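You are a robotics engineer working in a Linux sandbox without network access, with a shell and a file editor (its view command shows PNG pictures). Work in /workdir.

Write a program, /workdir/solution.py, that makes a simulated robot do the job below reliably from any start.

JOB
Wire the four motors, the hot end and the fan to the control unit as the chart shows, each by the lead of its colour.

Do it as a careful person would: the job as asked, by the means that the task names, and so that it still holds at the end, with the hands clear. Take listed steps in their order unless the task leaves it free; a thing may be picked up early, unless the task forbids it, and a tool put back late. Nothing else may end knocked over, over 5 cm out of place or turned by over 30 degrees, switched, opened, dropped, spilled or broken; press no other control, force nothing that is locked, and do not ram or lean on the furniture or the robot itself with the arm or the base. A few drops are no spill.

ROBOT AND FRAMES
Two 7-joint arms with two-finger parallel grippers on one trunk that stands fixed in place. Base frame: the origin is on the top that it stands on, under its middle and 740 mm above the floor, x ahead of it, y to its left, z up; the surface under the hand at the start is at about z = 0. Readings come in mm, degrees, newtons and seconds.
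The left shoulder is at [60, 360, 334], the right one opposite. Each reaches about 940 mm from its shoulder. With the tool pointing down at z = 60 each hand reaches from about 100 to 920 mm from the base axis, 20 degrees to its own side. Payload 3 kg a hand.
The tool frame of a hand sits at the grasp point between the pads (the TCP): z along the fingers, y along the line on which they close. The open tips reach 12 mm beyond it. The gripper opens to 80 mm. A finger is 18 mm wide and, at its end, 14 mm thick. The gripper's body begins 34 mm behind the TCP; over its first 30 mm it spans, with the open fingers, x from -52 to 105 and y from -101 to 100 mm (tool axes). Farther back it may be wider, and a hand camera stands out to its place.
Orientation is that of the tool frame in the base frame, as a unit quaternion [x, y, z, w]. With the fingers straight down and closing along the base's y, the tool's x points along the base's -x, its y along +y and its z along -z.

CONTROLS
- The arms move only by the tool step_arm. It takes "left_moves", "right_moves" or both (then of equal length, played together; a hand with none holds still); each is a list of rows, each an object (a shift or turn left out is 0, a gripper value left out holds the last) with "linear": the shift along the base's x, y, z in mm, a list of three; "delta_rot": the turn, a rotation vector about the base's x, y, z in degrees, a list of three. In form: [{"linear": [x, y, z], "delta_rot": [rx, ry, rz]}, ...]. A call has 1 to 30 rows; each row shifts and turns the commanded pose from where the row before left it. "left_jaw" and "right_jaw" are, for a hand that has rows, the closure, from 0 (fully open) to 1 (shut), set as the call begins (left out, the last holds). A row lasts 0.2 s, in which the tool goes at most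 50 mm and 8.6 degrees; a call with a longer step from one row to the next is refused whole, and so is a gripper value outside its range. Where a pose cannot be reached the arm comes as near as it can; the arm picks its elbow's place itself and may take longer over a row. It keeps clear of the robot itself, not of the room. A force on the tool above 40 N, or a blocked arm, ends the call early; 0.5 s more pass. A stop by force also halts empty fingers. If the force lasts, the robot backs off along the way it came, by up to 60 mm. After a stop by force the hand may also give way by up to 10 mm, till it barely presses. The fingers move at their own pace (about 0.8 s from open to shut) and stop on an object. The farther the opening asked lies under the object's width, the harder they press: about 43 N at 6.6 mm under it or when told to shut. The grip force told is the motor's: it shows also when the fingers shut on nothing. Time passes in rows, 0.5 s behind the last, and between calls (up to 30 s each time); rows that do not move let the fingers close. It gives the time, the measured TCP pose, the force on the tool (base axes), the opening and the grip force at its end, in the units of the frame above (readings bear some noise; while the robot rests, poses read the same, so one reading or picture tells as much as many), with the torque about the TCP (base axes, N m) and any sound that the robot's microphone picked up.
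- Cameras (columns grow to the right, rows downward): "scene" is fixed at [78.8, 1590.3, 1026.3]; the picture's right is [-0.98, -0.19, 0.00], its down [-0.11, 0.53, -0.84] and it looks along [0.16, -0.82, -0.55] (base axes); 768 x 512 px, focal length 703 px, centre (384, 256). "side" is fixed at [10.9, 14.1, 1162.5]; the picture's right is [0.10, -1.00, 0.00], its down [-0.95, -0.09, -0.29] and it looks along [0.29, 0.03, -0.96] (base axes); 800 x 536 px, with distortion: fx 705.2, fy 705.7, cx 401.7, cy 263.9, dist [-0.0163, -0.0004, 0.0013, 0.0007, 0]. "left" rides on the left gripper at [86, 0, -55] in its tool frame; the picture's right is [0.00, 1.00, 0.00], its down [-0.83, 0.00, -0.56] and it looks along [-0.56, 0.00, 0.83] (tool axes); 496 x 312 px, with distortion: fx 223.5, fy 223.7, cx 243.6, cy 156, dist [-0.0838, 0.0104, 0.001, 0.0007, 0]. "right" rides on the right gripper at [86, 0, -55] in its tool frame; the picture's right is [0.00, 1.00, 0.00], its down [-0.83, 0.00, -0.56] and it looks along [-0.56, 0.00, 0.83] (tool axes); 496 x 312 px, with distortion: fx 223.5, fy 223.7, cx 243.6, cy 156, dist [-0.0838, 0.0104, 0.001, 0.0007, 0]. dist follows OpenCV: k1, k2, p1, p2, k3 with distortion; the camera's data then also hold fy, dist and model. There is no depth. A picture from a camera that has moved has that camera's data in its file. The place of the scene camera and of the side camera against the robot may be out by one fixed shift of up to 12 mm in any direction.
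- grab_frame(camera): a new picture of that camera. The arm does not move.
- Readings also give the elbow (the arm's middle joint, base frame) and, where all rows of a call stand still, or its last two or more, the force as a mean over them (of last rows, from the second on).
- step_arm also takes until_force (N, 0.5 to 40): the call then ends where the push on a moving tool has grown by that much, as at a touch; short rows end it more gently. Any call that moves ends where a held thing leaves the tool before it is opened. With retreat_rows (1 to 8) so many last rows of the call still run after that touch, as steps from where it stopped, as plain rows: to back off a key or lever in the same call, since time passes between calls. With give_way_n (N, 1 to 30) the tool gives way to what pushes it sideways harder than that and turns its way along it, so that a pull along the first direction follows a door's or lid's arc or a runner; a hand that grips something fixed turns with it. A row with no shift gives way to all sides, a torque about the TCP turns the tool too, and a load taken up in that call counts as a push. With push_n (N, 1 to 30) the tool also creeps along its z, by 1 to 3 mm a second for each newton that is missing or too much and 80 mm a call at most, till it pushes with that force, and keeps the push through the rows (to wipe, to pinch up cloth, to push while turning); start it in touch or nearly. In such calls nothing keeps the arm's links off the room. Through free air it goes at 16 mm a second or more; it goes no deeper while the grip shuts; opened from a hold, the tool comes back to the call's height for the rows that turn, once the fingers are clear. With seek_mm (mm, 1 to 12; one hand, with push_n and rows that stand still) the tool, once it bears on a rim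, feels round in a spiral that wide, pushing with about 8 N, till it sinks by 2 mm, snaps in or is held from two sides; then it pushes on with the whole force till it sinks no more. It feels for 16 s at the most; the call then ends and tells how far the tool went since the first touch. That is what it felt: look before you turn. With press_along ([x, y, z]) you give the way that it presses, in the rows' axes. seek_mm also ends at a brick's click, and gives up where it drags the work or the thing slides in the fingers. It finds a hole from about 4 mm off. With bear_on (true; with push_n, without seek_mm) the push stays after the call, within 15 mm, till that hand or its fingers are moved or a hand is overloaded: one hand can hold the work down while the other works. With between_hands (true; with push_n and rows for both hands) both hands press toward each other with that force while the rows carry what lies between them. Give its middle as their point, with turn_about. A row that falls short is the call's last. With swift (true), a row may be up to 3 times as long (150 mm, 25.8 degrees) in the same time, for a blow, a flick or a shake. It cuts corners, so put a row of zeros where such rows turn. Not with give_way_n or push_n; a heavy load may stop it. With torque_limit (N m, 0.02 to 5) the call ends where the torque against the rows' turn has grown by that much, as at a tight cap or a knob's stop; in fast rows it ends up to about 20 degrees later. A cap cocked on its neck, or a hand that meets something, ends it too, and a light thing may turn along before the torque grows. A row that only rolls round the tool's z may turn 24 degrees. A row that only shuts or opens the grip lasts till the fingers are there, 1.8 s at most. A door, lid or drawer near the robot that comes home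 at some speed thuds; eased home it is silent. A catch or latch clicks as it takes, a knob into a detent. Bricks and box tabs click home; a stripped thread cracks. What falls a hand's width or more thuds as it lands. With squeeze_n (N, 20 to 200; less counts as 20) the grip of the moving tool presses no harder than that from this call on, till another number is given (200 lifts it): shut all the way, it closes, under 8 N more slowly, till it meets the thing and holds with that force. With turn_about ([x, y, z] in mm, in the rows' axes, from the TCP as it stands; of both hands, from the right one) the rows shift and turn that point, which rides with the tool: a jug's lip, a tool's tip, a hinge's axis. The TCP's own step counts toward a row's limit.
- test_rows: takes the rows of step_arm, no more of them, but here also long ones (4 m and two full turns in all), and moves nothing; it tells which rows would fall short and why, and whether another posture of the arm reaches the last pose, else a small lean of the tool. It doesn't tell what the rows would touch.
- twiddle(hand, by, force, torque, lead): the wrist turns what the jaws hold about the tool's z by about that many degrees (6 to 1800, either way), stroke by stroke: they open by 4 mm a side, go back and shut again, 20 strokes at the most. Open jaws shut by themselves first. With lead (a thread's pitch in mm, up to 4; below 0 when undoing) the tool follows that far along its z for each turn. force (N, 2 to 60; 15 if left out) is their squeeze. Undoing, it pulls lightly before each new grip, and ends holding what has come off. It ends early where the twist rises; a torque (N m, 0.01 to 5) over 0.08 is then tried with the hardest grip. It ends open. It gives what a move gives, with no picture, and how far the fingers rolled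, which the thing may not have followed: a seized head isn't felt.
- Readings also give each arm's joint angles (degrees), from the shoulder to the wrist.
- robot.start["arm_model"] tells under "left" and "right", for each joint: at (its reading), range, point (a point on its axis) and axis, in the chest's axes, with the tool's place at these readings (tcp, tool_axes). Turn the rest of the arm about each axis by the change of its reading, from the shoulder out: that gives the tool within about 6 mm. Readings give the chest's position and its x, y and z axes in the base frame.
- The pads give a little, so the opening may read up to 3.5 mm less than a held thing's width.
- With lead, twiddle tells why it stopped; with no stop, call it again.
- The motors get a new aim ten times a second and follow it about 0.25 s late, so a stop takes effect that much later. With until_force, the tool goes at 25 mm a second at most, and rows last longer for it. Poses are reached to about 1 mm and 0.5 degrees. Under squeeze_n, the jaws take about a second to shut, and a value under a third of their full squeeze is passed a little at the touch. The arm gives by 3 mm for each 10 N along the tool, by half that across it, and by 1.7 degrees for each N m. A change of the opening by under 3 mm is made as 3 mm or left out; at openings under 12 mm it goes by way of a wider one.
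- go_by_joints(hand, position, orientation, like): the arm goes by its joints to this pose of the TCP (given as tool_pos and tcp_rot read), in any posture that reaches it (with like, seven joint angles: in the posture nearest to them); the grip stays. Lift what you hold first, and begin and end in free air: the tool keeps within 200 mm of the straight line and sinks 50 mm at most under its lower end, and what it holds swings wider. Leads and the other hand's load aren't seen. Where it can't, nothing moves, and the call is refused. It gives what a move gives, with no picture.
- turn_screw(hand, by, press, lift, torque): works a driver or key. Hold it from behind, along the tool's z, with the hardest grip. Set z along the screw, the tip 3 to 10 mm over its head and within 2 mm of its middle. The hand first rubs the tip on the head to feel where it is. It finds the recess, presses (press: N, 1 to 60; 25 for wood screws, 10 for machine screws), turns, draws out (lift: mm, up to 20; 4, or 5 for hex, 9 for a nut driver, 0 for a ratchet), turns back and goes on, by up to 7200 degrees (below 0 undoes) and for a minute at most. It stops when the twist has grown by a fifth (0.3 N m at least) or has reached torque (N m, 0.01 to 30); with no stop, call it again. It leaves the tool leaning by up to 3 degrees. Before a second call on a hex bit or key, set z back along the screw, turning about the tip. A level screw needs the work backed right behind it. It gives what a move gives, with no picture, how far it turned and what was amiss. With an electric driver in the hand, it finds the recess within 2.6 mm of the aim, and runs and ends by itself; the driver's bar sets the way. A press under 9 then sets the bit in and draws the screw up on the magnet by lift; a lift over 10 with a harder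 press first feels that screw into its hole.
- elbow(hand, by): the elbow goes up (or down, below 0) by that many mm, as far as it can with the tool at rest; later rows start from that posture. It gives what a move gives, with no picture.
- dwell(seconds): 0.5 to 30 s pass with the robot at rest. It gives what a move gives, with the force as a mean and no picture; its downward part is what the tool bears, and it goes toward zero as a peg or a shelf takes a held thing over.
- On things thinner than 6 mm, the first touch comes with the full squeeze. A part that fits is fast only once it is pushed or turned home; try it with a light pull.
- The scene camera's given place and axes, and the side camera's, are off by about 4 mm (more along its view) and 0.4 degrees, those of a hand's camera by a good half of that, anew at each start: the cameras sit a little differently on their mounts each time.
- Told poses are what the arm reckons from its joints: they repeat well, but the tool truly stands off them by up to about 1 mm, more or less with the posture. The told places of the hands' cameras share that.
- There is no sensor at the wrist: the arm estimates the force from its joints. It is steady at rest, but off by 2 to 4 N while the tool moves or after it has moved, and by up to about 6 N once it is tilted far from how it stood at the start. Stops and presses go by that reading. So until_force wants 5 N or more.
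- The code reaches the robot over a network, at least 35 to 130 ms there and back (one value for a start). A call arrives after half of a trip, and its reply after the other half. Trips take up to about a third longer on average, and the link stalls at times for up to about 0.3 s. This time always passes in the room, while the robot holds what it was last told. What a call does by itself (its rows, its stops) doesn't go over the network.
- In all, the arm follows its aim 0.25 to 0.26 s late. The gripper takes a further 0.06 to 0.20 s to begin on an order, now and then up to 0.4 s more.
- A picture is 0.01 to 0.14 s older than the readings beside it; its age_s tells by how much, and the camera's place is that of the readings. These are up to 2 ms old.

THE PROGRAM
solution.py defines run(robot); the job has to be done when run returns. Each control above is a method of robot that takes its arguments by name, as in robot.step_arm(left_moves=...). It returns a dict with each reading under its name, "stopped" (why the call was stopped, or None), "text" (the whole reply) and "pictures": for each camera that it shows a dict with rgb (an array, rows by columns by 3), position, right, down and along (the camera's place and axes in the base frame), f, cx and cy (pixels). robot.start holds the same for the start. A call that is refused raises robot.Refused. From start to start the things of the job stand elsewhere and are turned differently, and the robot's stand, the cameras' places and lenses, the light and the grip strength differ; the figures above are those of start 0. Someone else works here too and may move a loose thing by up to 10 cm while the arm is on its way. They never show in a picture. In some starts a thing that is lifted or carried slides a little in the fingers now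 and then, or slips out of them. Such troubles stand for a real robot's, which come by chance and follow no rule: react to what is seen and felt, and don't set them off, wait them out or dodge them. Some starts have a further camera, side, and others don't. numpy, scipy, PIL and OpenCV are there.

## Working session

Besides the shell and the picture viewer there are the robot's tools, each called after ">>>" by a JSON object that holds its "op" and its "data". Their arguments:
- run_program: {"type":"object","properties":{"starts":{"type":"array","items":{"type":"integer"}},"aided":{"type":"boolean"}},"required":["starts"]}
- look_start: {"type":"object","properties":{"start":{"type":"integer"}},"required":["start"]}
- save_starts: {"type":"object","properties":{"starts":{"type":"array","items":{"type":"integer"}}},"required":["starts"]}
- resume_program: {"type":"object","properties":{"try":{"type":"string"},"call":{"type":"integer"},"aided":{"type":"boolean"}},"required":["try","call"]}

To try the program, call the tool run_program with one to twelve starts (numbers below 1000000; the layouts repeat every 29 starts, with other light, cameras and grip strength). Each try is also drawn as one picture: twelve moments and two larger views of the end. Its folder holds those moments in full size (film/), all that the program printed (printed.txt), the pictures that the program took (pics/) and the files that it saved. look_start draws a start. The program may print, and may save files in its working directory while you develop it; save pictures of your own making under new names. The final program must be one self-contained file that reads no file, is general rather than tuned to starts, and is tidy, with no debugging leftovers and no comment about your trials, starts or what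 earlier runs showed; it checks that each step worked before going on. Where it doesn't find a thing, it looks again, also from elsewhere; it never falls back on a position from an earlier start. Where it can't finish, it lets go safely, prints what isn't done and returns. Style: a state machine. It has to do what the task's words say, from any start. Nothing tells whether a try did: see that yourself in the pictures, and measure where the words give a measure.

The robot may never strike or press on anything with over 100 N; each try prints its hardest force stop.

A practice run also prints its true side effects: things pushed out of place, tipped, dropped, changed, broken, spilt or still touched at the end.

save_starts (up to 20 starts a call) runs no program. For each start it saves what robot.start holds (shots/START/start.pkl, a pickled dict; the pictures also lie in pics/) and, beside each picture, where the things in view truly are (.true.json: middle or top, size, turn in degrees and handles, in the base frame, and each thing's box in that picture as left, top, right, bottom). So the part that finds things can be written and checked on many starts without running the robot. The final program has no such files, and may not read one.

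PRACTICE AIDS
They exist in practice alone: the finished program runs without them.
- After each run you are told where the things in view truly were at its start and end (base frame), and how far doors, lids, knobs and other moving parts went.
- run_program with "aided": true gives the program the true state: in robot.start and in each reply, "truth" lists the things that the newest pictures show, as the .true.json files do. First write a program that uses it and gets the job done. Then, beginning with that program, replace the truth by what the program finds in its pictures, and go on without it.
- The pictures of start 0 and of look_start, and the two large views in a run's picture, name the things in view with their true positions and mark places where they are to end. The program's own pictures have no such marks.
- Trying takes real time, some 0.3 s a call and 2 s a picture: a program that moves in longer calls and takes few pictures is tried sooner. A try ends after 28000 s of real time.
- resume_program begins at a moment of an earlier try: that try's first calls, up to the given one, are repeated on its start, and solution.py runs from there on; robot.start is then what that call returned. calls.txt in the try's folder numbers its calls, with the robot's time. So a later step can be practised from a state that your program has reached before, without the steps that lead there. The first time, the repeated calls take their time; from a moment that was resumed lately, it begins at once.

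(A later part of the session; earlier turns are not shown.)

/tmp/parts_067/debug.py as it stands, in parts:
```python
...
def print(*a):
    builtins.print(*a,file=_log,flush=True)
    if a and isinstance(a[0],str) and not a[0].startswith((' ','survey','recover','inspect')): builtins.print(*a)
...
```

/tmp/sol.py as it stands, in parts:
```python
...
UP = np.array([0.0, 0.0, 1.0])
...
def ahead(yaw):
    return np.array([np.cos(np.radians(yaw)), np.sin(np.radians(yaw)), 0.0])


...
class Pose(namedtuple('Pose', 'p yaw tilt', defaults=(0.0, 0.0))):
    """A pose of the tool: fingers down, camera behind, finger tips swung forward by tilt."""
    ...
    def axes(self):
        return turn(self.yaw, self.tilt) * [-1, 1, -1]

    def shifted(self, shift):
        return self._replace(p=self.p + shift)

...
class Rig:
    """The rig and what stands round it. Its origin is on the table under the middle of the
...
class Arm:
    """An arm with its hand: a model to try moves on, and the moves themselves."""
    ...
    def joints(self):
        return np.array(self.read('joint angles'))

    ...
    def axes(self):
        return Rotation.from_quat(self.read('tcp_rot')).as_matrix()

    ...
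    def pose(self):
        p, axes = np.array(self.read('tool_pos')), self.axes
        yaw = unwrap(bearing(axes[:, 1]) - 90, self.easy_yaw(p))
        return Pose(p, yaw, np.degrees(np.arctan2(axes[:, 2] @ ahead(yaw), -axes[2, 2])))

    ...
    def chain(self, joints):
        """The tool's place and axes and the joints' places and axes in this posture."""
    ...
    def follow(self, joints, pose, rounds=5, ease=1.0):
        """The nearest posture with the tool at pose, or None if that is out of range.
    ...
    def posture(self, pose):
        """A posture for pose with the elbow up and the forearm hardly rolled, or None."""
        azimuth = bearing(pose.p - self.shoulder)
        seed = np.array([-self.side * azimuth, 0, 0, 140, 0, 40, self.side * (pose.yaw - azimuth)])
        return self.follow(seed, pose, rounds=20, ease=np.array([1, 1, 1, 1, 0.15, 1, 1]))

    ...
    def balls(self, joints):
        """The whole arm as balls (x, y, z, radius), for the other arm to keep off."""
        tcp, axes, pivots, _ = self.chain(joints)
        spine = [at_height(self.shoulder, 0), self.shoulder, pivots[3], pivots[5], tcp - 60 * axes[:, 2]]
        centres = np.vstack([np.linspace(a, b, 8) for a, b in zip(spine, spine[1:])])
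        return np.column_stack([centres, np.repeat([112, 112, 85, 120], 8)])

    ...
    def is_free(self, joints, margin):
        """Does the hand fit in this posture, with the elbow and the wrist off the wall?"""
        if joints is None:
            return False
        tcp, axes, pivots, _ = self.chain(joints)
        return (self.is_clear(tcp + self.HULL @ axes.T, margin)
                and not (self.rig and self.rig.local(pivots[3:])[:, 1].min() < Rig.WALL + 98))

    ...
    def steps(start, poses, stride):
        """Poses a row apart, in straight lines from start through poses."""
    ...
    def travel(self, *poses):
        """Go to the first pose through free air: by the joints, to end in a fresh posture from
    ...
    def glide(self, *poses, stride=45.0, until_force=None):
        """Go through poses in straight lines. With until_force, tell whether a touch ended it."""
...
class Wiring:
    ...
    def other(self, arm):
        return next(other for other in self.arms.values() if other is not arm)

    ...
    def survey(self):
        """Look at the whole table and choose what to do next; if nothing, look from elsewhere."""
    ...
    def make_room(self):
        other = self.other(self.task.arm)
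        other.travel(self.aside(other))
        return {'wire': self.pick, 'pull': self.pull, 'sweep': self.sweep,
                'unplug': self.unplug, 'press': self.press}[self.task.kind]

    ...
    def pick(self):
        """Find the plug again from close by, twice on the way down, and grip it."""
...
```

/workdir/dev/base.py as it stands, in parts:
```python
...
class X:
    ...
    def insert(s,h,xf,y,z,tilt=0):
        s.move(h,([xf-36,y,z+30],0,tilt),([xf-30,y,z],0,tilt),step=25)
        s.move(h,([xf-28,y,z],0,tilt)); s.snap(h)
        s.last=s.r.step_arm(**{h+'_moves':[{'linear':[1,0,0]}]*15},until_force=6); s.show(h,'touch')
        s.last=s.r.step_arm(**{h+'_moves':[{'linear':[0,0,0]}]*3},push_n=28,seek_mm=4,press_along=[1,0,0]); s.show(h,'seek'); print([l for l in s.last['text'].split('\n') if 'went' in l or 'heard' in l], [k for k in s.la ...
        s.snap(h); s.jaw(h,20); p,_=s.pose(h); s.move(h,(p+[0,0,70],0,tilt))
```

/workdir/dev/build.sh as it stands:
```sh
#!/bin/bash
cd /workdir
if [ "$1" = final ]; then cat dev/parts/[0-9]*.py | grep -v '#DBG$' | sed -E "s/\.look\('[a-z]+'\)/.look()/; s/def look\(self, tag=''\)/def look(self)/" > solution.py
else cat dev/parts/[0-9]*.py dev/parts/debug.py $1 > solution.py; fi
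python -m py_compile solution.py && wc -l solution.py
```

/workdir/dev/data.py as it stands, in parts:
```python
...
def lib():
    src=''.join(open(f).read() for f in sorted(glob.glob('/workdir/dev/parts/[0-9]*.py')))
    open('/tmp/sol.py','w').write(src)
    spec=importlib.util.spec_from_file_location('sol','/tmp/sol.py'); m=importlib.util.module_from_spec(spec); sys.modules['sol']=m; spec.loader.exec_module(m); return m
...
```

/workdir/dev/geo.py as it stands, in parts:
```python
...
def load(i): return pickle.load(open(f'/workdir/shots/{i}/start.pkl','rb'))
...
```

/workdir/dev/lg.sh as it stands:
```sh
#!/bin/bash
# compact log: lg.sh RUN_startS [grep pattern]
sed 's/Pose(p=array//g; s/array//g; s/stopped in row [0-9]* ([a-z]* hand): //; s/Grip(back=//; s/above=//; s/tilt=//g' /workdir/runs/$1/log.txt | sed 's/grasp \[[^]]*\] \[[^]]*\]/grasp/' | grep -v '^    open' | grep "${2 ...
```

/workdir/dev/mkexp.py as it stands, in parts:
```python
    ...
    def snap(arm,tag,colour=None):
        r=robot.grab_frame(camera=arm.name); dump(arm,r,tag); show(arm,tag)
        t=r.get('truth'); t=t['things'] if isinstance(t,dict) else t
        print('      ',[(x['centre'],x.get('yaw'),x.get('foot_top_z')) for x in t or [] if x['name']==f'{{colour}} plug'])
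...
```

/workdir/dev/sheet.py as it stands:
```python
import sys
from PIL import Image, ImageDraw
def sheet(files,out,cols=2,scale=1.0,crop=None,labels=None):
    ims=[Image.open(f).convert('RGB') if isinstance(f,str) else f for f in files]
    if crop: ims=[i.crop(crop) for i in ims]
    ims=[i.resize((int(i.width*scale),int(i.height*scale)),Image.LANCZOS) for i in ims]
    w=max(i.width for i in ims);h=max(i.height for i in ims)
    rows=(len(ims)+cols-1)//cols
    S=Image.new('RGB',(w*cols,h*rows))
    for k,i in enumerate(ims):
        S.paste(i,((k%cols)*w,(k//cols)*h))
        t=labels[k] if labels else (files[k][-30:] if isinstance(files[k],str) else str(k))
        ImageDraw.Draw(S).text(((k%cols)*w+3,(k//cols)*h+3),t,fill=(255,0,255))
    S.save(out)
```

View /workdir/view/b.png

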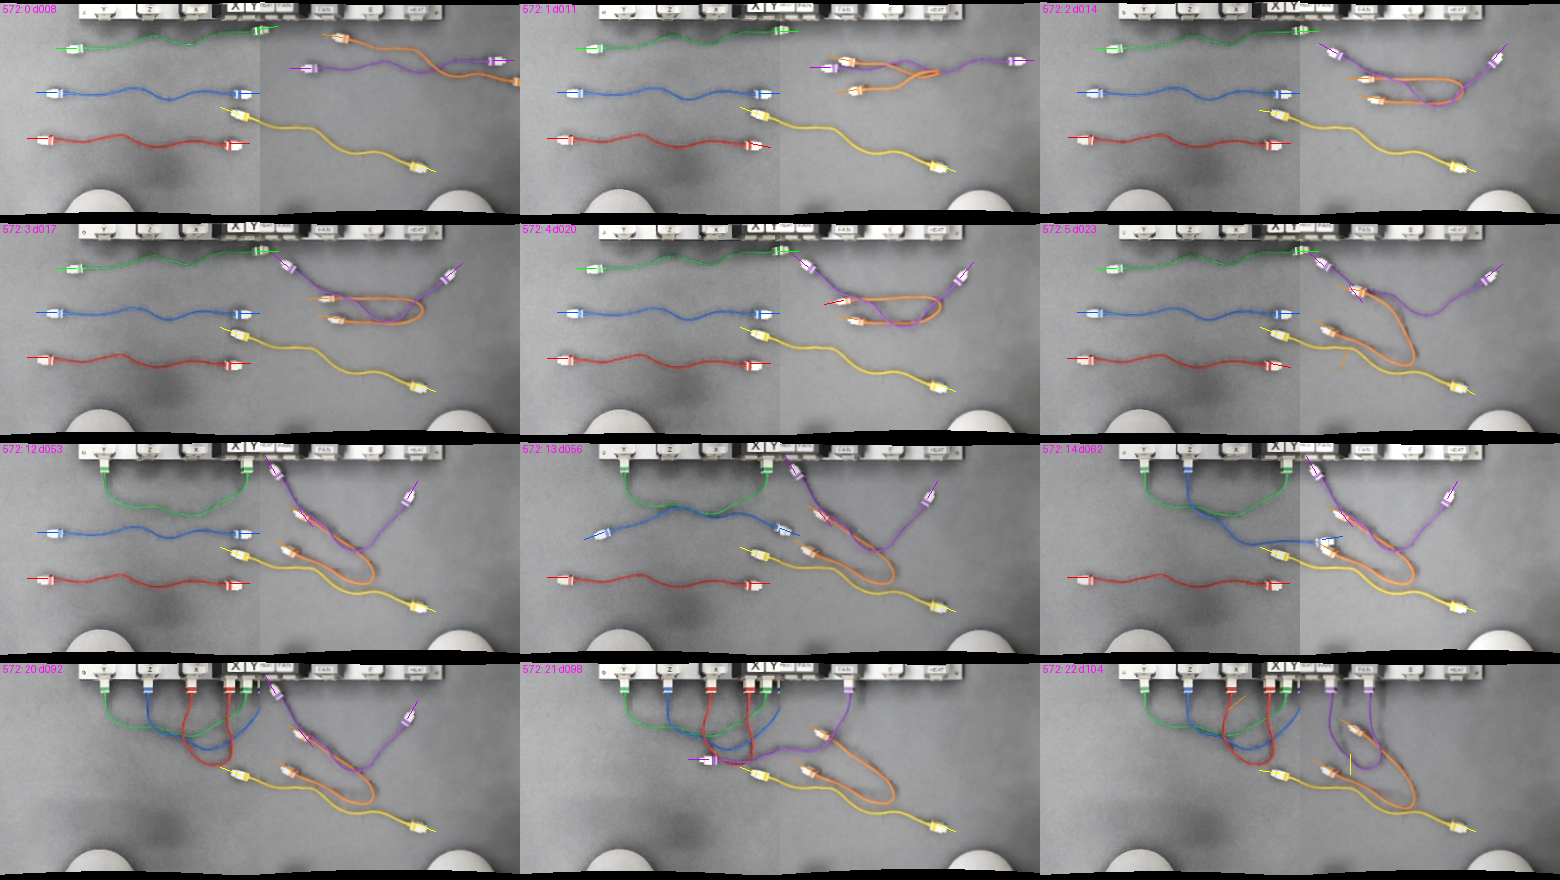

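View /workdir/view/a.png

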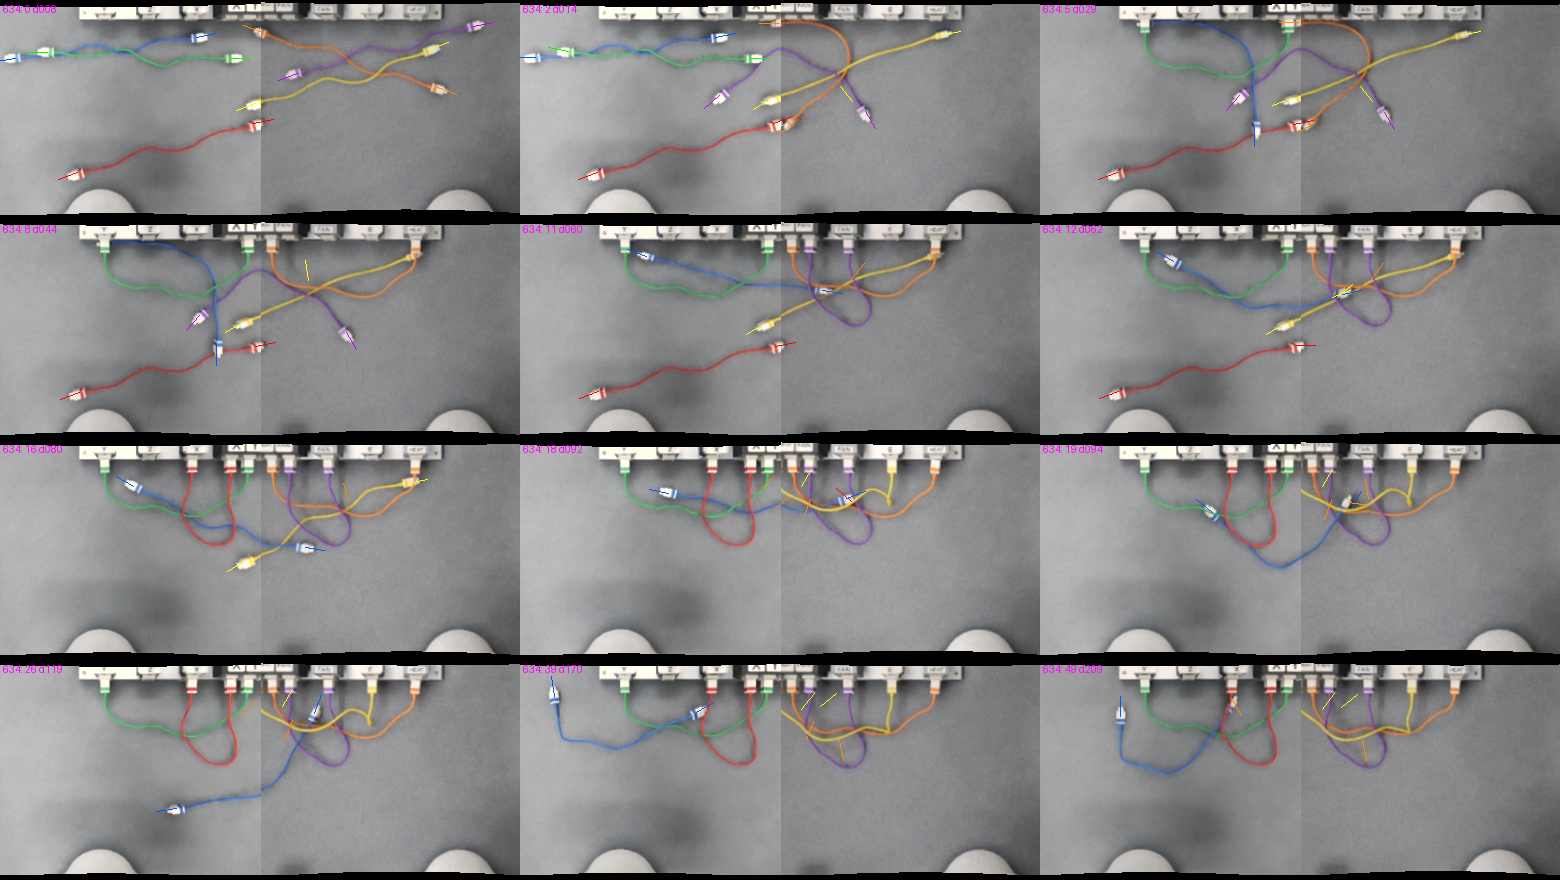

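```bash
cd /workdir; cat dev/parts/30_view.py dev/parts/32_fit.py dev/parts/34_plugs.py
```

```text
# --------------------------------------------------------------------------- seeing

class View:
    """A hand camera's picture, white-balanced, and the map from the room into it."""

    def __init__(self, picture, shift=0.0):
        self.origin = np.array(picture['position']) + shift
        self.axes = np.array([picture['right'], picture['down'], picture['along']])
        self.focus = np.array([picture['f'], picture.get('fy', picture['f'])])
        self.centre = np.array([picture['cx'], picture['cy']])
        self.dist = picture.get('dist', [0] * 5)
        rgb = picture['rgb'].astype(np.float32) + 1
        pixels = rgb[::4, ::4].reshape(-1, 3)
        grey = pixels[(pixels.min(1) > 0.7 * pixels.max(1)) & (pixels.max(1) < 240)]
        cast = np.median(grey / grey.mean(1, keepdims=True), axis=0) if len(grey) else 1
        self.rgb = (rgb / cast).astype(np.float32)
        self.white = self.rgb.min(2)
        hue = cv2.cvtColor(self.rgb / 255, cv2.COLOR_RGB2HSV)[..., 0]
        off = abs(unwrap(hue - np.array([wire.hue for wire in CHART.values()])[:, None, None]))
        strength = np.clip((self.rgb.max(2) - self.white) / (self.rgb.max(2) + 20) - 0.1, 0, 1)
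        self.tints = dict(zip(COLOURS, ((off == off.min(0)) * (off < 25) * strength).astype(np.float32)))
        # Glare shifts the hue of a plug's band, so bands are matched more loosely than cables.
        self.bands = dict(zip(COLOURS, ((off < 38) * strength).astype(np.float32)))
        self.size = np.array(self.white.shape[::-1])
        self.finger_row = self.centre[1] + 0.26 * self.focus[1]

    def project(self, points):
        local = (points - self.origin) @ self.axes.T
        depth = np.maximum(local[..., 2], 1e-3)
        x, y = (np.clip(local[..., k] / depth, -1.8, 1.8) for k in (0, 1))
        k1, k2, p1, p2, k3 = self.dist
        r2 = x * x + y * y
        gain = 1 + r2 * (k1 + r2 * (k2 + r2 * k3))
        bent = np.stack([x * gain + 2 * p1 * x * y + p2 * (r2 + 2 * x * x),
                         y * gain + p1 * (r2 + 2 * y * y) + 2 * p2 * x * y], -1)
        return bent * self.focus + self.centre

    def shows(self, points):
        """Which points lie in the picture, clear of the part that the fingers may hide?"""
        pixel = self.project(points)
        return ((pixel > 2) & (pixel < [self.size[0] - 3, self.finger_row])).all(-1)

    def sample(self, image, points):
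        """The image's values at a two-dimensional array of points in the room."""
        pixel = self.project(points).astype(np.float32)
        return cv2.remap(image, pixel[..., 0], pixel[..., 1], cv2.INTER_LINEAR, borderMode=cv2.BORDER_REPLICATE)


def spot_unit(view):
    """Find the control unit by its row of white labels. Gives (match from 0 to 1, Rig)."""
    cell, top = 2.0, 59.0
    x, y = np.meshgrid(np.arange(4, 70, cell), np.arange(-104, 105, cell), indexing='ij')
    labels = (abs(x - 21.5) < 11.5) & (abs(y) < 96) & (abs((y % 32) - 16) < 15)
    template = cv2.GaussianBlur(labels.astype(np.float32), (0, 0), 0.8)
    xs, ys = np.arange(-250, 250, cell), np.arange(-450, 450, cell)
    grid = lattice(xs, ys, [top]).reshape(len(xs), len(ys), 3)
    best = (0.0, None)
    for yaw in range(-12, 13, 2):
        points = grid @ turn(yaw).T + at_height(view.origin, 0)
        flat = np.where(view.shows(points), view.sample(view.white, points), 120).astype(np.float32)
        match = cv2.matchTemplate(flat, template, cv2.TM_CCOEFF_NORMED)
        row, column = np.unravel_index(match.argmax(), match.shape)
        if match[row, column] > best[0]:
            origin = points[row, column] - turn(yaw) @ [x[0, 0], y[0, 0], 0]
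            best = (float(match[row, column]), Rig(origin[0], origin[1], yaw))
    return best


def edges(*lines):
    """Points along lines, each given as (one end, other end, the way to its bright side)."""
    points, ways = [], []
    for start, end, way in lines:
        count = max(2, int(np.linalg.norm(np.subtract(end, start)) / 1.5))
        points += list(np.linspace(start, end, count))
        ways += [way] * count
    return np.array([points, ways], float)


def mirrored(model):
    """An edge model together with its mirror image in y."""
    return np.concatenate([model, model * [1, -1, 1]], axis=1)


def edge_match(view, image, model, places, axes, blur, scale=40.0):
    """How well the model's edges show in the image, for each of many poses of the model.
    In a colour image any change counts, whichever side is the brighter."""
    points = places[:, None] + model[0] @ axes.transpose(0, 2, 1)
    ways = model[1] @ axes.transpose(0, 2, 1)
    rays = points - view.origin
    distance = np.linalg.norm(rays, axis=2, keepdims=True)
    across = np.sqrt(np.maximum(1 - ((rays * ways).sum(2, keepdims=True) / distance) ** 2, 0.1))
    step = ways * blur * distance / view.focus[0] / across
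    rise = view.sample(image, points + step) - view.sample(image, points - step)
    if rise.ndim == 3:
        rise = np.linalg.norm(rise, axis=2)
    return (rise / (abs(rise) + scale)).mean(1)


def search(score, guess, spread, rounds=12, count=300):
    """Maximise score(candidates, blur) near guess, from a coarse blur to a fine one."""
    random = np.random.default_rng(0)
    mean, scatter = np.array(guess, float), np.diag(np.square(spread))
    for blur in np.geomspace(3.0, 0.9, rounds):
        candidates = random.multivariate_normal(mean, scatter, count)
        best = candidates[np.argsort(score(candidates, blur))[-count // 8:]]
        mean, scatter = best.mean(0), 0.85 * np.cov(best.T) + 0.3 * scatter
    return mean, float(score(mean[None], 1.2)[0])


def fit_mount(shots):
    """How far a hand's camera sits off its told place, in the tool frame. It is judged by the
    pads of the wide open jaws in shots (view, the tool's place, the tool's axes)."""
    y = 40 + 9.3
    pads = mirrored(edges(([9, y, -4], [9, y, 9], [0, 1, 0]),
                          ([8, y - 1, -5], [-8, y - 1, -5], [0, 1, 0]),
                          ([9, y - 8, 10.3], [9, y - 1, 10.3], [0, 0, 1])))

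    def score(shifts, blur):
        return np.mean([edge_match(view, view.white, pads, tcp - shifts @ axes.T, axes[None], blur)
                        for view, tcp, axes in shots], axis=0)

    guesses = lattice([-3, 3], [0], [-3, 3])
    return max((search(score, guess, [2.5, 2.5, 2.5]) for guess in guesses), key=lambda found: found[1])[0]


def turns(yaws, pitches=0.0, rolls=0.0):
    """As turn, for arrays of angles."""
    angles = np.stack(np.broadcast_arrays(yaws, -pitches, rolls), -1)
    return Rotation.from_euler('ZYX', angles, degrees=True).as_matrix()


def fit_rig(views, rig):
    """Refine the rig's place on the rims of the empty sockets. Gives (match, Rig)."""
    rims = []
    for wire in CHART.values():
        y, z = wire.tongue / 2 + 0.8, 3.0
        rim = mirrored(edges(([0, y, 1 - z], [0, y, z - 1], [0, 1, 0]), ([0, 1, z], [0, y - 1, z], [0, 0, 1]),
                             ([0, 1, -z], [0, y - 1, -z], [0, 0, -1]),
                             ([0, 11, -7], [0, 11, 7], [0, -1, 0])))
        rims += [rim + [[[0, place, SOCKET_Z]], [[0, 0, 0]]] for place in (wire.device, wire.unit)]
    rims = np.concatenate(rims, axis=1)
    seen = [rims[:, view.shows(rig.world(rims[0])) & (abs(rig.local(view.origin)[1] - rims[0, :, 1]) < 130)]
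            for view in views]

    def score(poses, blur):
        return np.mean([edge_match(view, view.white, model, poses * [1, 1, 0], turns(poses[:, 2]), blur)
                        for view, model in zip(views, seen)], axis=0)

    place, match = search(score, [*rig.origin[:2], rig.yaw], [3, 4, 1])
    return match, Rig(*place)


Plug = namedtuple('Plug', 'colour p yaw match pitch roll', defaults=(0.0, 0.0))
PLUG_OUTLINE = lattice(np.arange(-12, 21, 4), [-8, 0, 8], [0])


def evenly(signs):
    """A mean over the last axis that is low where any one of the signs is missing."""
    return np.exp(np.log(np.clip(signs, 0.01, 1)).mean(-1))


def distinct(plugs):
    """The best of these sightings first, without repeats of the same plug."""
    kept = []
    for plug in sorted(plugs, key=lambda plug: -plug.match):
        if all(span(plug.p, other.p) > (28 if plug.colour == other.colour else 12) for other in kept):
            kept.append(plug)
    return kept


def spot_plugs(view, middle, reach, colours=COLOURS):
    """Plugs on the table within reach (x, y) of middle: a pale body, a band, a cable behind."""
    xs, ys = (np.arange(m - r - 30, m + r + 30) for m, r in zip(middle, reach))
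    tops = lattice(xs, ys, [2 * PLUG_Z]).reshape(len(xs), len(ys), 3)
    white = view.sample(view.white, tops)
    shown = view.shows(tops)
    pale = cv2.dilate(cv2.blur(white, (7, 7)), np.ones((15, 15))) > 1.12 * cv2.blur(white, (61, 61))
    usable = np.zeros_like(pale)
    usable[30:-30:2, 30:-30:2] = (pale & ndimage.minimum_filter(shown, 21))[30:-30:2, 30:-30:2]
    yaws = np.arange(-180, 180, 10.0)
    spin = turns(yaws)[:, :2, :2]

    def probe(image, cells, points):
        """The image at points given from the band's middle, for every cell and yaw."""
        offsets = np.rint(np.einsum('aij,pj->api', spin, points)).astype(int)
        return image[cells[:, 0, None, None] + offsets[..., 0], cells[:, 1, None, None] + offsets[..., 1]]

    plugs = []
    for colour in colours:
        stripe = view.sample(view.bands[colour], tops)
        tint = cv2.dilate(view.sample(view.tints[colour], tops), np.ones((5, 5)))
        cells = np.argwhere(usable & (stripe > 0.06))
        if not len(cells):
            continue
        table = np.median(probe(white, cells, lattice([0, 8, 16, 24], [-15, 15])), axis=2, keepdims=True)
        body = evenly(probe(white, cells, np.vstack([lattice([8, 13], [-5, 0, 5]), [[18, 0], [23, 0]]])) / table - 1)
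        band = evenly(probe(stripe, cells, lattice([0], [-6, -2, 2, 6]))
                      - probe(stripe, cells, lattice([8], [-6, -2, 2, 6])).mean(2, keepdims=True))
        cable = evenly(probe(tint, cells, lattice([-12, -17, -22], [0])))
        runs_on = probe(tint, cells, np.array([22 * ahead(a)[:2] for a in range(-110, 111, 20)])).max(2)
        match = np.cbrt(body * band * cable) * (cable > 0.04) * (1 - 0.5 * np.minimum(runs_on / cable, 1))
        while match.max() > 0.1:
            cell, way = np.unravel_index(match.argmax(), match.shape)
            p = at_height(tops[tuple(cells[cell])], PLUG_Z) + 6.5 * ahead(yaws[way])
            plugs.append(Plug(colour, p, yaws[way], float(match.max())))
            match[np.hypot(*(cells - cells[cell]).T) < 26] = 0
    return distinct(plugs)


def spot_again(view, plug, period=360):
    """A plug as a closer view shows it, or None. With a period of 180 it may point either way."""
    for seen in spot_plugs(view, plug.p[:2], (25, 25), [plug.colour]):
        slant = (seen.yaw - plug.yaw + 90) % period - 90
        if abs(slant) < 40:
            return seen._replace(yaw=plug.yaw + slant)
    return None


def spot_cable(view, place):
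    """A place on a lead, moved sideways to where a view from behind shows the lead; or None."""
    shifts = np.arange(-14, 15.0)
    points = place.p + lattice(np.arange(-8, 9, 2), shifts, [0]).reshape(-1, len(shifts), 3) @ turn(place.yaw).T
    profile = view.sample(view.tints[place.colour], points).mean(0)
    if profile.max() < 0.08:
        return None
    return place._replace(p=place.p + np.average(shifts, weights=profile ** 2) * ahead(place.yaw + 90))


# A plug's edges in its own frame, as seen from behind and above: the pale body's and the band's.
BODY_EDGES = mirrored(edges(
    ([-9.7, 0.8, 5.5], [-9.7, 7, 5.5], [-1, 0, 0]), ([-3.1, 0.8, 5.5], [-3.1, 7, 5.5], [1, 0, 0]),
    ([-1, 8, 5.5], [11, 8, 5.5], [0, -1, 0]), ([-12, 8, -4.5], [-12, 8, 4.5], [0, -1, 0]),
    ([-12, 4, -5.3], [-12, 7.1, -5.3], [0, 0, 1]), ([-12, 4.5, -5.3], [-12, 6.5, -5.3], [0, 0, 1]),
    ([19.1, 0.4, 1.8], [19.1, 3.5, 1.8], [-1, 0, 0]), ([19.1, 1, 1.8], [19.1, 3, 1.8], [-1, 0, 0])))
BAND_EDGES = mirrored(edges(
    ([-9.5, 0.8, 5.5], [-9.5, 7, 5.5], [1, 0, 0]), ([-3.2, 0.8, 5.5], [-3.2, 7, 5.5], [-1, 0, 0]),
    ([-9, 8.1, 5.5], [-4, 8.1, 5.5], [0, -1, 0]), ([-19, 3.1, 0], [-13, 3.1, 0], [0, -1, 0])))


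def plug_match(view, colour, places, axes, blur):
    return (0.6 * edge_match(view, view.white, BODY_EDGES, places, axes, blur)
            + 0.4 * edge_match(view, view.bands[colour], BAND_EDGES, places, axes, blur, scale=0.15))


def fit_plug(views, plug, shape=(1, 1, 1)):
    """Refine a plug's pose from views taken behind and above it. If it does not seem to lie
    flat, try the shape that it has when it stands on its edge."""
    def score(poses, blur):
        axes, rise = turns(*poses[:, 3:].T) * shape, poses[:, 2] - PLUG_Z * shape[2]
        lean = np.square(poses[:, 4:] / 75).sum(1) + np.square(rise / np.where(rise < 0, 15, 50))
        return np.mean([plug_match(view, plug.colour, poses[:, :3], axes, blur) for view in views], 0) - lean

    found, match = search(score, [*plug.p, plug.yaw, 0, 0], [2.5, 2.5, 1.5, 6, 6, 6], rounds=16)
    fits = [Plug(plug.colour, found[:3], found[3], match, *found[4:])]
    if match < 0.45 and shape[1] == 1:
        fits.append(fit_plug(views, plug, shape=(1, 11 / 16, 16 / 11)))
    return max(fits, key=lambda fit: fit.match)


def fit_seated(view, colour, seat, yaw):
    """A plug at its socket, found by how far it stands out and how it is cocked."""
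    poses = lattice(np.arange(-12, 2, 0.5), np.arange(-2, 2.1, 0.5), [-1.5, -0.5], [-4, -2, 0, 2, 4])
    places = seat + poses[:, :3] @ turn(yaw).T
    matches = plug_match(view, colour, places, turns(yaw + poses[:, 3]), 1.2)
    return Plug(colour, places[matches.argmax()], yaw, matches.max())


# What shows of a plug between the pads: the band's edges, and the two ends against the room.
HELD_BAND = mirrored(edges(([-9.6, 0.7, 5.5], [-9.6, 6.5, 5.5], [1, 0, 0]), ([-3.2, 0.7, 5.5], [-3.2, 6.5, 5.5], [-1, 0, 0]),
                           ([-17, 3.1, 0], [-13, 3.4, 0], [0, -1, 0])))
HELD_ENDS = mirrored(edges(([-12, 4, -5.3], [-12, 7, -5.3], [0, 0, 1]), ([-12, 4.7, -5.3], [-12, 6.3, -5.3], [0, 0, 1]),
                           ([11.8, 4.6, 5.5], [11.8, 6.8, 5.5], [1, 0, 0]), ([19.1, 0.5, 1.8], [19.1, 3, 1.8], [1, 0, 0])))


def fit_held(view, held, tcp, frame):
    """A held plug's pose in the hand's upright frame (x ahead, z up), from the last one known.
    One picture tells little about the depth, so the plug is taken to have kept that."""
    ray = (tcp + frame @ held.p - view.origin) @ frame
    ray /= np.linalg.norm(ray)

    def score(poses, blur):
        places, axes = tcp + poses[:, :3] @ frame.T, frame @ turns(poses[:, 3], poses[:, 4])
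        doubt = (np.square([(poses[:, :3] - held.p) @ ray / 8, poses[:, 1] / 12, poses[:, 3] / 40]).sum(0)
                 + 0.06 * np.tanh(abs(poses[:, 4] - held.pitch) / 8))
        return (0.6 * edge_match(view, view.bands[held.colour], HELD_BAND, places, axes, blur, scale=0.15)
                + 0.4 * edge_match(view, view.rgb, HELD_ENDS, places, axes, blur) - doubt)

    found, match = search(score, [*held.p, 0, held.pitch], [2.5, 0.7, 2.5, 1.5, 7], rounds=18, count=400)
    return Plug(held.colour, found[:3], found[3], match, found[4])
```

```bash
cd /workdir; cat dev/mkexp.py; python3 - <<'E'
import pickle,numpy as np
st=pickle.load(open('shots/0/start.pkl','rb'))
for n in('left','right'):
    m=st['arm_model'][n]; print(n,m['at'],m['range']); print(np.round(m['point']).tolist(),np.round(m['axis'],2).tolist(),m['tcp'])
E
```

```text
# mkexp.py RUN START bodyfile -> dev/exp_resume.py ; body runs with job, L, R, robot, snap
import sys,textwrap; sys.path.insert(0,'dev')
from data import *
run,s=sys.argv[1],int(sys.argv[2]); D=list(data(run,'survey',s))[:2]
st=pickle.load(open(f'shots/{s%29}/start.pkl','rb'))
cal={d['hand']:([float(x) for x in d['rig']],d['mount'].tolist()) for d in D}
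open('dev/exp_resume.py','w').write(f'''
def run(robot):
    robot.start.setdefault('arm_model',{st['arm_model']!r})
    job=Wiring(robot); ALL={{(c,e) for c in COLOURS for e in ENDS}}; L,R=job.arms.values()
    for n,(r,m) in {cal!r}.items(): job.arms[n].rig=job.rig=Rig(*r); job.arms[n].mount=np.array(m)
    for a in job.arms.values(): o=job.other(a); a.neighbour=o.balls(o.posture(job.aside(o)))
    def snap(arm,tag,colour=None):
        r=robot.grab_frame(camera=arm.name); dump(arm,r,tag); show(arm,tag)
        t=r.get('truth'); t=t['things'] if isinstance(t,dict) else t
        print('      ',[(x['centre'],x.get('yaw'),x.get('foot_top_z')) for x in t or [] if x['name']==f'{{colour}} plug'])
'''+textwrap.indent(open(sys.argv[3]).read(),'    '))
left [10.06, -8.54, 5.02, 134.99, 0.91, 53.47, 14.45] [[-164.0, 164.0], [-99.0, 99.0], [-164.0, 164.0], [6.0, 174.0], [-164.0, 164.0], [-33.0, 179.0], [-209.0, 119.0]]
[[60.0, 360.0, 0.0], [60.0, 360.0, 0.0], [14.0, 368.0, 312.0], [92.0, 347.0, 325.0], [439.0, 256.0, 163.0], [439.0, 256.0, 163.0], [524.0, 234.0, 56.0]] [[0.0, 0.0, -1.0], [0.17, 0.98, 0.0], [0.15, -0.03, -0.99], [0.26, 0.97, 0.01], [-0.78, 0.2, 0.59], [0.25, 0.97, 0.0], [-0.0, 0.0, 1.0]] [524.1, 234.1, -44.1]
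right [11.86, 6.96, 4.38, 107.13, -0.54, 65.87, 16.44] [[-164.0, 164.0], [-99.0, 99.0], [-164.0, 164.0], [6.0, 174.0], [-164.0, 164.0], [-33.0, 179.0], [-209.0, 119.0]]
[[60.0, -360.0, 0.0], [60.0, -360.0, 0.0], [98.0, -352.0, 314.0], [176.0, -329.0, 304.0], [545.0, -221.0, 222.0], [545.0, -221.0, 222.0], [629.0, -196.0, 116.0]] [[0.0, 0.0, 1.0], [-0.21, 0.98, 0.0], [0.12, 0.02, 0.99], [-0.28, 0.96, 0.01], [0.88, 0.26, -0.41], [-0.28, 0.96, 0.0], [0.0, 0.0, -1.0]] [629.5, -196.1, 15.6]
```

```bash
cd /workdir; cat > /tmp/ik.py <<'E'
import sys; sys.path.insert(0,'/workdir/dev')
from data import *
S=lib()
class R: start=pickle.load(open('/workdir/shots/0/start.pkl','rb'))
L,B=S.Arm(R,'left'),S.Arm(R,'right'); P=S.Pose
for a in (L,B): a.rig=S.Rig(464,90,0)
def walk(a,poses):
    j=a.posture(poses[0])
    for p in a.steps(poses[0],poses[1:],30):
        if j is None: return None
        j=a.follow(j,p)
        if not a.is_free(j,4): return None
    return j
for x in (330,400,470):
  for y in (0,100,200):
    for z in (220,320):
      out=[]
      for phi in (60,75,90,105,120,135):
        p=np.array([x,y,z],float); yaw=phi-180; n=0
        start=P(np.array([x+30,y-200,z+100.]),0,0)
        j0=walk(B,[start,P(p-140*S.ahead(phi),yaw,-90),P(p,yaw,-90)])
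        if j0 is None: out.append(f'{phi}:--'); continue
        for dy in (-25,0,25):
          for dt in (-30,0,30):
            g=P(p,yaw+dy,-90+dt); n+=walk(B,[start,P(p-140*S.ahead(phi),yaw,-90),g.shifted(-60*g.axes[:,2]),g]) is not None
        out.append(f'{phi}:{n} {j0[4:].round().astype(int).tolist()}')
      print(x,y,z,*out)
E
python3 /tmp/ik.py; grep -n "snap" runs/068_start634/log.txt | tail -4 | cut -c1-200
```

```text
330 0 220 60:-- 75:-- 90:5 [121, 81, 15] 105:7 [102, 87, 20] 120:5 [86, 93, 23] 135:--
330 0 320 60:-- 75:-- 90:-- 105:8 [100, 81, 34] 120:6 [86, 93, 36] 135:--
330 100 220 60:-- 75:-- 90:5 [134, 76, 16] 105:6 [114, 81, 22] 120:-- 135:--
330 100 320 60:-- 75:-- 90:7 [131, 63, 26] 105:9 [112, 74, 34] 120:7 [97, 86, 38] 135:--
330 200 220 60:-- 75:-- 90:5 [142, 68, 17] 105:6 [122, 73, 24] 120:-- 135:--
330 200 320 60:-- 75:-- 90:6 [139, 58, 25] 105:9 [120, 68, 34] 120:7 [103, 79, 41] 135:--
400 0 220 60:-- 75:5 [135, 76, 13] 90:8 [115, 81, 19] 105:6 [97, 87, 24] 120:-- 135:--
400 0 320 60:-- 75:-- 90:8 [113, 74, 32] 105:7 [97, 85, 36] 120:6 [83, 96, 38] 135:--
400 100 220 60:-- 75:5 [147, 70, 12] 90:6 [126, 74, 20] 105:5 [108, 80, 26] 120:-- 135:--
400 100 320 60:-- 75:6 [145, 57, 21] 90:7 [124, 67, 31] 105:7 [107, 77, 37] 120:-- 135:--
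400 200 220 60:-- 75:5 [155, 62, 10] 90:4 [134, 66, 20] 105:-- 120:-- 135:--
400 200 320 60:-- 75:5 [153, 51, 17] 90:6 [132, 59, 30] 105:7 [113, 69, 38] 120:-- 135:--
470 0 220 60:5 [151, 71, 10] 75:6 [129, 75, 17] 90:6 [110, 80, 23] 105:-- 120:-- 135:--
470 0 320 60:-- 75:7 [127, 66, 29] 90:7 [109, 76, 35] 105:6 [93, 87, 39] 120:-- 135:--
470 100 220 60:-- 75:4 [140, 67, 16] 90:6 [119, 72, 23] 105:-- 120:-- 135:--
470 100 320 60:5 [161, 51, 12] 75:5 [138, 58, 25] 90:7 [118, 68, 34] 105:6 [102, 79, 40] 120:-- 135:--
470 200 220 60:-- 75:4 [147, 59, 14] 90:5 [125, 63, 24] 105:-- 120:-- 135:--
470 200 320 60:-- 75:5 [145, 50, 22] 90:6 [124, 59, 34] 105:-- 120:-- 135:--
144:    push [-1.1  0.4 -0.1] [451.8  23.3  45.1] 0.0 -0.7 F [-14.7, -3.2, 5.8] w 15.2  snap
493:    push [ 0.2  0.  -0.9] [453.4 270.4  46.4] 0.1 -0.6 F [-17.5, -1.8, 2.4] w 15.2  snap
501:    push [-0.3 -0.2 -0.2] [445.6 270.1  47.6] 0.2 0.0 F [-19.3, -1.5, 7.9] w 15.2  snap
516:    push [-1.5  0.2 -0.6] [449.5  56.6  46.5] 0.1 -0.6 F [-17.0, 2.3, 1.6] w 15.2  snap
```

```bash
cd /workdir; cat > /tmp/ik.py <<'E'
import sys; sys.path.insert(0,'/workdir/dev')
from data import *
S=lib()
class R: start=pickle.load(open('/workdir/shots/0/start.pkl','rb'))
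L,B=S.Arm(R,'left'),S.Arm(R,'right'); P=S.Pose
for a in (L,B): a.rig=S.Rig(464,90,0)
def walk(a,poses,j=None):
    j=a.posture(poses[0]) if j is None else j
    for p in a.steps(poses[0],poses[1:],30):
        k=a.follow(j,p)
        if k is None: return 'ik',j
        if not a.is_free(k,4): return 'hit',k
        j=k
    return 'ok',j
for x,y,z in [(380,190,320),(330,190,340),(330,100,380)]:
  p=np.array([x,y,z],float)
  for phi in (90,105):
    yaw=phi-180; start=P(np.array([x+30,y-200,z+100.]),0,0)
    for dy in (-25,0,25):
      for dt in (-30,0,30):
        g=P(p,yaw+dy,-81+dt); r,j=walk(B,[start,P(p-140*S.ahead(phi),yaw,-81),g.shifted(-60*g.axes[:,2]),g])
        if r!='ok' or dy==dt==0: print(x,y,z,phi,dy,dt,r,j.round(),B.chain(j)[2][3].round())
E
python3 /tmp/ik.py
```

```text
380 190 320 90 -25 -30 ik [ 51.   1.  -1. 150. 156.  75.  12.] [ 118. -291.  648.]
380 190 320 90 -25 0 ik [ 52.  -7.   3. 143. 154.  39.  19.] [  82. -324.  658.]
380 190 320 90 0 0 ok [ 52.   7.   1. 129. 127.  48.  35.] [ 132. -266.  639.]
380 190 320 105 0 0 ok [ 47.  10.   1. 125. 108.  61.  43.] [ 152. -258.  630.]
380 190 320 105 25 -30 hit [ 37.  24.  -5. 119.  98. 100.  38.] [ 226. -245.  591.]
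380 190 320 105 25 0 hit [ 40.  20.  -5. 110.  82.  89.  50.] [ 207. -245.  602.]
330 190 340 90 -25 -30 ik [ 57. -10.  -4. 155. 152.  64.  15.] [  79. -342.  660.]
330 190 340 90 -25 0 ik [ 57. -14.   4. 146. 161.  35.  15.] [  58. -353.  661.]
330 190 340 90 -25 30 ik [ 66.  -9.   6. 132. 117.  -2.  65.] [  66. -327.  659.]
330 190 340 90 0 0 ok [ 59.   0.  -1. 133. 132.  44.  33.] [ 105. -288.  650.]
330 190 340 105 0 0 ok [ 56.   4.  -3. 131. 112.  57.  43.] [ 121. -278.  645.]
330 100 380 90 -25 -30 hit [ 38. -34.  -9. 157.  80.  61.  61.] [ -17. -438.  642.]
330 100 380 90 -25 0 hit [ 38. -34.  -9. 157.  80.  61.  61.] [ -17. -438.  642.]
330 100 380 90 -25 30 hit [ 38. -34.  -9. 157.  80.  61.  61.] [ -17. -438.  642.]
330 100 380 90 0 -30 hit [ 38. -34.  -9. 157.  80.  61.  61.] [ -17. -438.  642.]
330 100 380 90 0 0 hit [ 38. -34.  -9. 157.  80.  61.  61.] [ -17. -438.  642.]
330 100 380 90 0 30 hit [ 38. -34.  -9. 157.  80.  61.  61.] [ -17. -438.  642.]
330 100 380 90 25 -30 hit [ 38. -34.  -9. 157.  80.  61.  61.] [ -17. -438.  642.]
330 100 380 90 25 0 hit [ 38. -34.  -9. 157.  80.  61.  61.] [ -17. -438.  642.]
330 100 380 90 25 30 hit [ 38. -34.  -9. 157.  80.  61.  61.] [ -17. -438.  642.]
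330 100 380 105 0 0 ok [ 48. -12.  -3. 143. 103.  61.  48.] [  75. -350.  660.]
```

```bash
cd /workdir; dev/lg.sh 068_start511 "plan" | head -4; grep -n grab_frame runs/068_start511/calls.txt | sed -n 8,11p | cut -c1-120
cat > /tmp/body.py <<'E'
job.survey(); job.make_room(); t=job.task; A=t.arm; B=job.other(A); s=A.side; col=t.colour
job.pick()
A.glide(t.path[0], Pose(np.array([350.,s*250,660]), s*90))
snap(A,'hangA',col)
g=Pose(np.array([350.,s*200,305]), -s*80, -85); off=lambda d,side=0,up=0: g.shifted(-d*g.axes[:,2]+side*g.axes[:,1]+up*UP)
B.neighbour=A.balls(A.joints)
ready=Pose(np.array([400.,-s*60,380]),0,0)
B.travel(ready); B.glide(off(150))
print('  joints',B.joints.round(),A.joints.round())
for k in range(4): snap(B,'far',col)
B.glide(off(130,45)); snap(B,'side',col)
B.glide(off(130,-45)); snap(B,'side',col)
B.glide(off(80)); snap(B,'near',col)
r=robot.grab_frame(camera='scene'); from PIL import Image; Image.fromarray(r['pictures']['scene']['rgb']).save('scene.png')
A.glide(A.pose.shifted(np.array([60.,0,0]))); A.glide(A.pose.shifted(np.array([-60.,0,0])))
for k in range(10):
    snap(B,'swing',col); print('   t',robot.dwell(seconds=0.5)['time_s'])
E
python3 dev/mkexp.py 068 511 /tmp/body.py; dev/build.sh dev/exp_resume.py
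```

```text
  plan right orange device 50 (([ 431., -456.]), -90.0) 9, 10.3, 9, opening=26) [338.3   3.2   5.5]
  plan right orange unit -975 (([307.,  16.]), 100.0) 2, 11.5, 0, opening=26) None
  plan right purple device 205 (([274.,  38.]), 110.0) 9, 10.3, 9, opening=26) [223.  105.5   5.5]
  plan right purple unit -855 (([188., 114.]), 130.0) 2, 11.5, 0, opening=26) None
26:26 29.5 s grab_frame
29:29 33.2 s grab_frame
30:30 33.4 s grab_frame
34:34 41.1 s grab_frame
1527 solution.py
```

```bash
cd /workdir; sed -n 24,36p runs/068_start511/calls.txt
```

```text
24 27.8 s grab_frame
25 29.4 s step_arm
26 29.5 s grab_frame
27 30.6 s step_arm
28 33.2 s go_by_joints
29 33.2 s grab_frame
30 33.4 s grab_frame
31 36.8 s go_by_joints
32 38.1 s step_arm
33 41.0 s go_by_joints
34 41.1 s grab_frame
35 42.5 s step_arm
36 42.5 s grab_frame
```

>>> {"op": "resume_program", "data": {"try": "068_start511", "call": 28, "aided": true}}

```text
start 511: the program crashed; ended at 63 s after 25 calls; force stops 0; side effects: rig orange lead a is still touched; picture: runs/069_start511/film.png
truly, at the start (base frame, mm): red lead middle [204.0, 192.0, 3.0]; red plug middle [195.0, 9.0, 6.0], turned 177.0 degrees; red plug middle [213.0, 375.0, 6.0], turned -3.0 degrees; green lead middle [358.0, 258.0, 3.0]; green plug middle [318.0, 80.0, 6.0], turned 167.0 degrees; green plug middle [398.0, 437.0, 6.0], turned -13.0 degrees; blue lead middle [433.0, 306.0, 3.0]; blue plug middle [420.0, 124.0, 6.0], turned 176.0 degrees; blue plug middle [445.0, 489.0, 6.0], turned -4.0 degrees; yellow lead middle [298.0, -247.0, 3.0]; yellow plug middle [313.0, -430.0, 6.0], turned -175.0 degrees; yellow plug middle [283.0, -65.0, 6.0], turned 5.0 degrees; orange lead middle [429.0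, -274.0, 3.0]; orange plug middle [434.0, -457.0, 6.0], turned -178.0 degrees; orange plug middle [423.0, -91.0, 6.0], turned 2.0 degrees; purple lead middle [325.0, -136.0, 3.0]
truly, at the end (base frame, mm): red lead middle [204.0, 192.0, 3.0]; red plug middle [195.0, 9.0, 6.0], turned 177.0 degrees; red plug middle [213.0, 375.0, 6.0], turned -3.0 degrees; green lead middle [358.0, 258.0, 3.0]; green plug middle [318.0, 80.0, 6.0], turned 167.0 degrees; green plug middle [398.0, 437.0, 6.0], turned -13.0 degrees; blue lead middle [433.0, 306.0, 3.0]; blue plug middle [420.0, 124.0, 6.0], turned 176.0 degrees; blue plug middle [445.0, 489.0, 6.0], turned -4.0 degrees; yellow lead middle [298.0, -247.0, 3.0]; yellow plug middle [313.0, -430.0, 6.0], turned -175.0 degrees; yellow plug middle [283.0, -65.0, 6.0], turned 5.0 degrees; orange lead middle [350.0, -186.0, 511.0]; orange plug middle [350.0, -261.0, 648.0], turned -180.0 degrees; orange plug middle [350.0, -172.0, 328.0], turned -1.0 degrees; purple lead middle [325.0, -136.0, 3.0]
Traceback (most recent call last):
  File "solution.py", line 1522, in run
    B.glide(off(130,-45)); snap(B,'side',col)
    ~~~~~~~^^^^^^^^^^^^^^
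  File "solution.py", line 342, in glide
    self.check_arrival(poses[-1])
    ~~~~~~~~~~~~~~~~~~^^^^^^^^^^^
  File "solution.py", line 311, in check_arrival
    raise Setback(f'the {self.name} arm did not arrive: {self.reading["stopped"] or "out of reach"}')
<run_path>.Setback: the left arm did not arrive: out of reach
```

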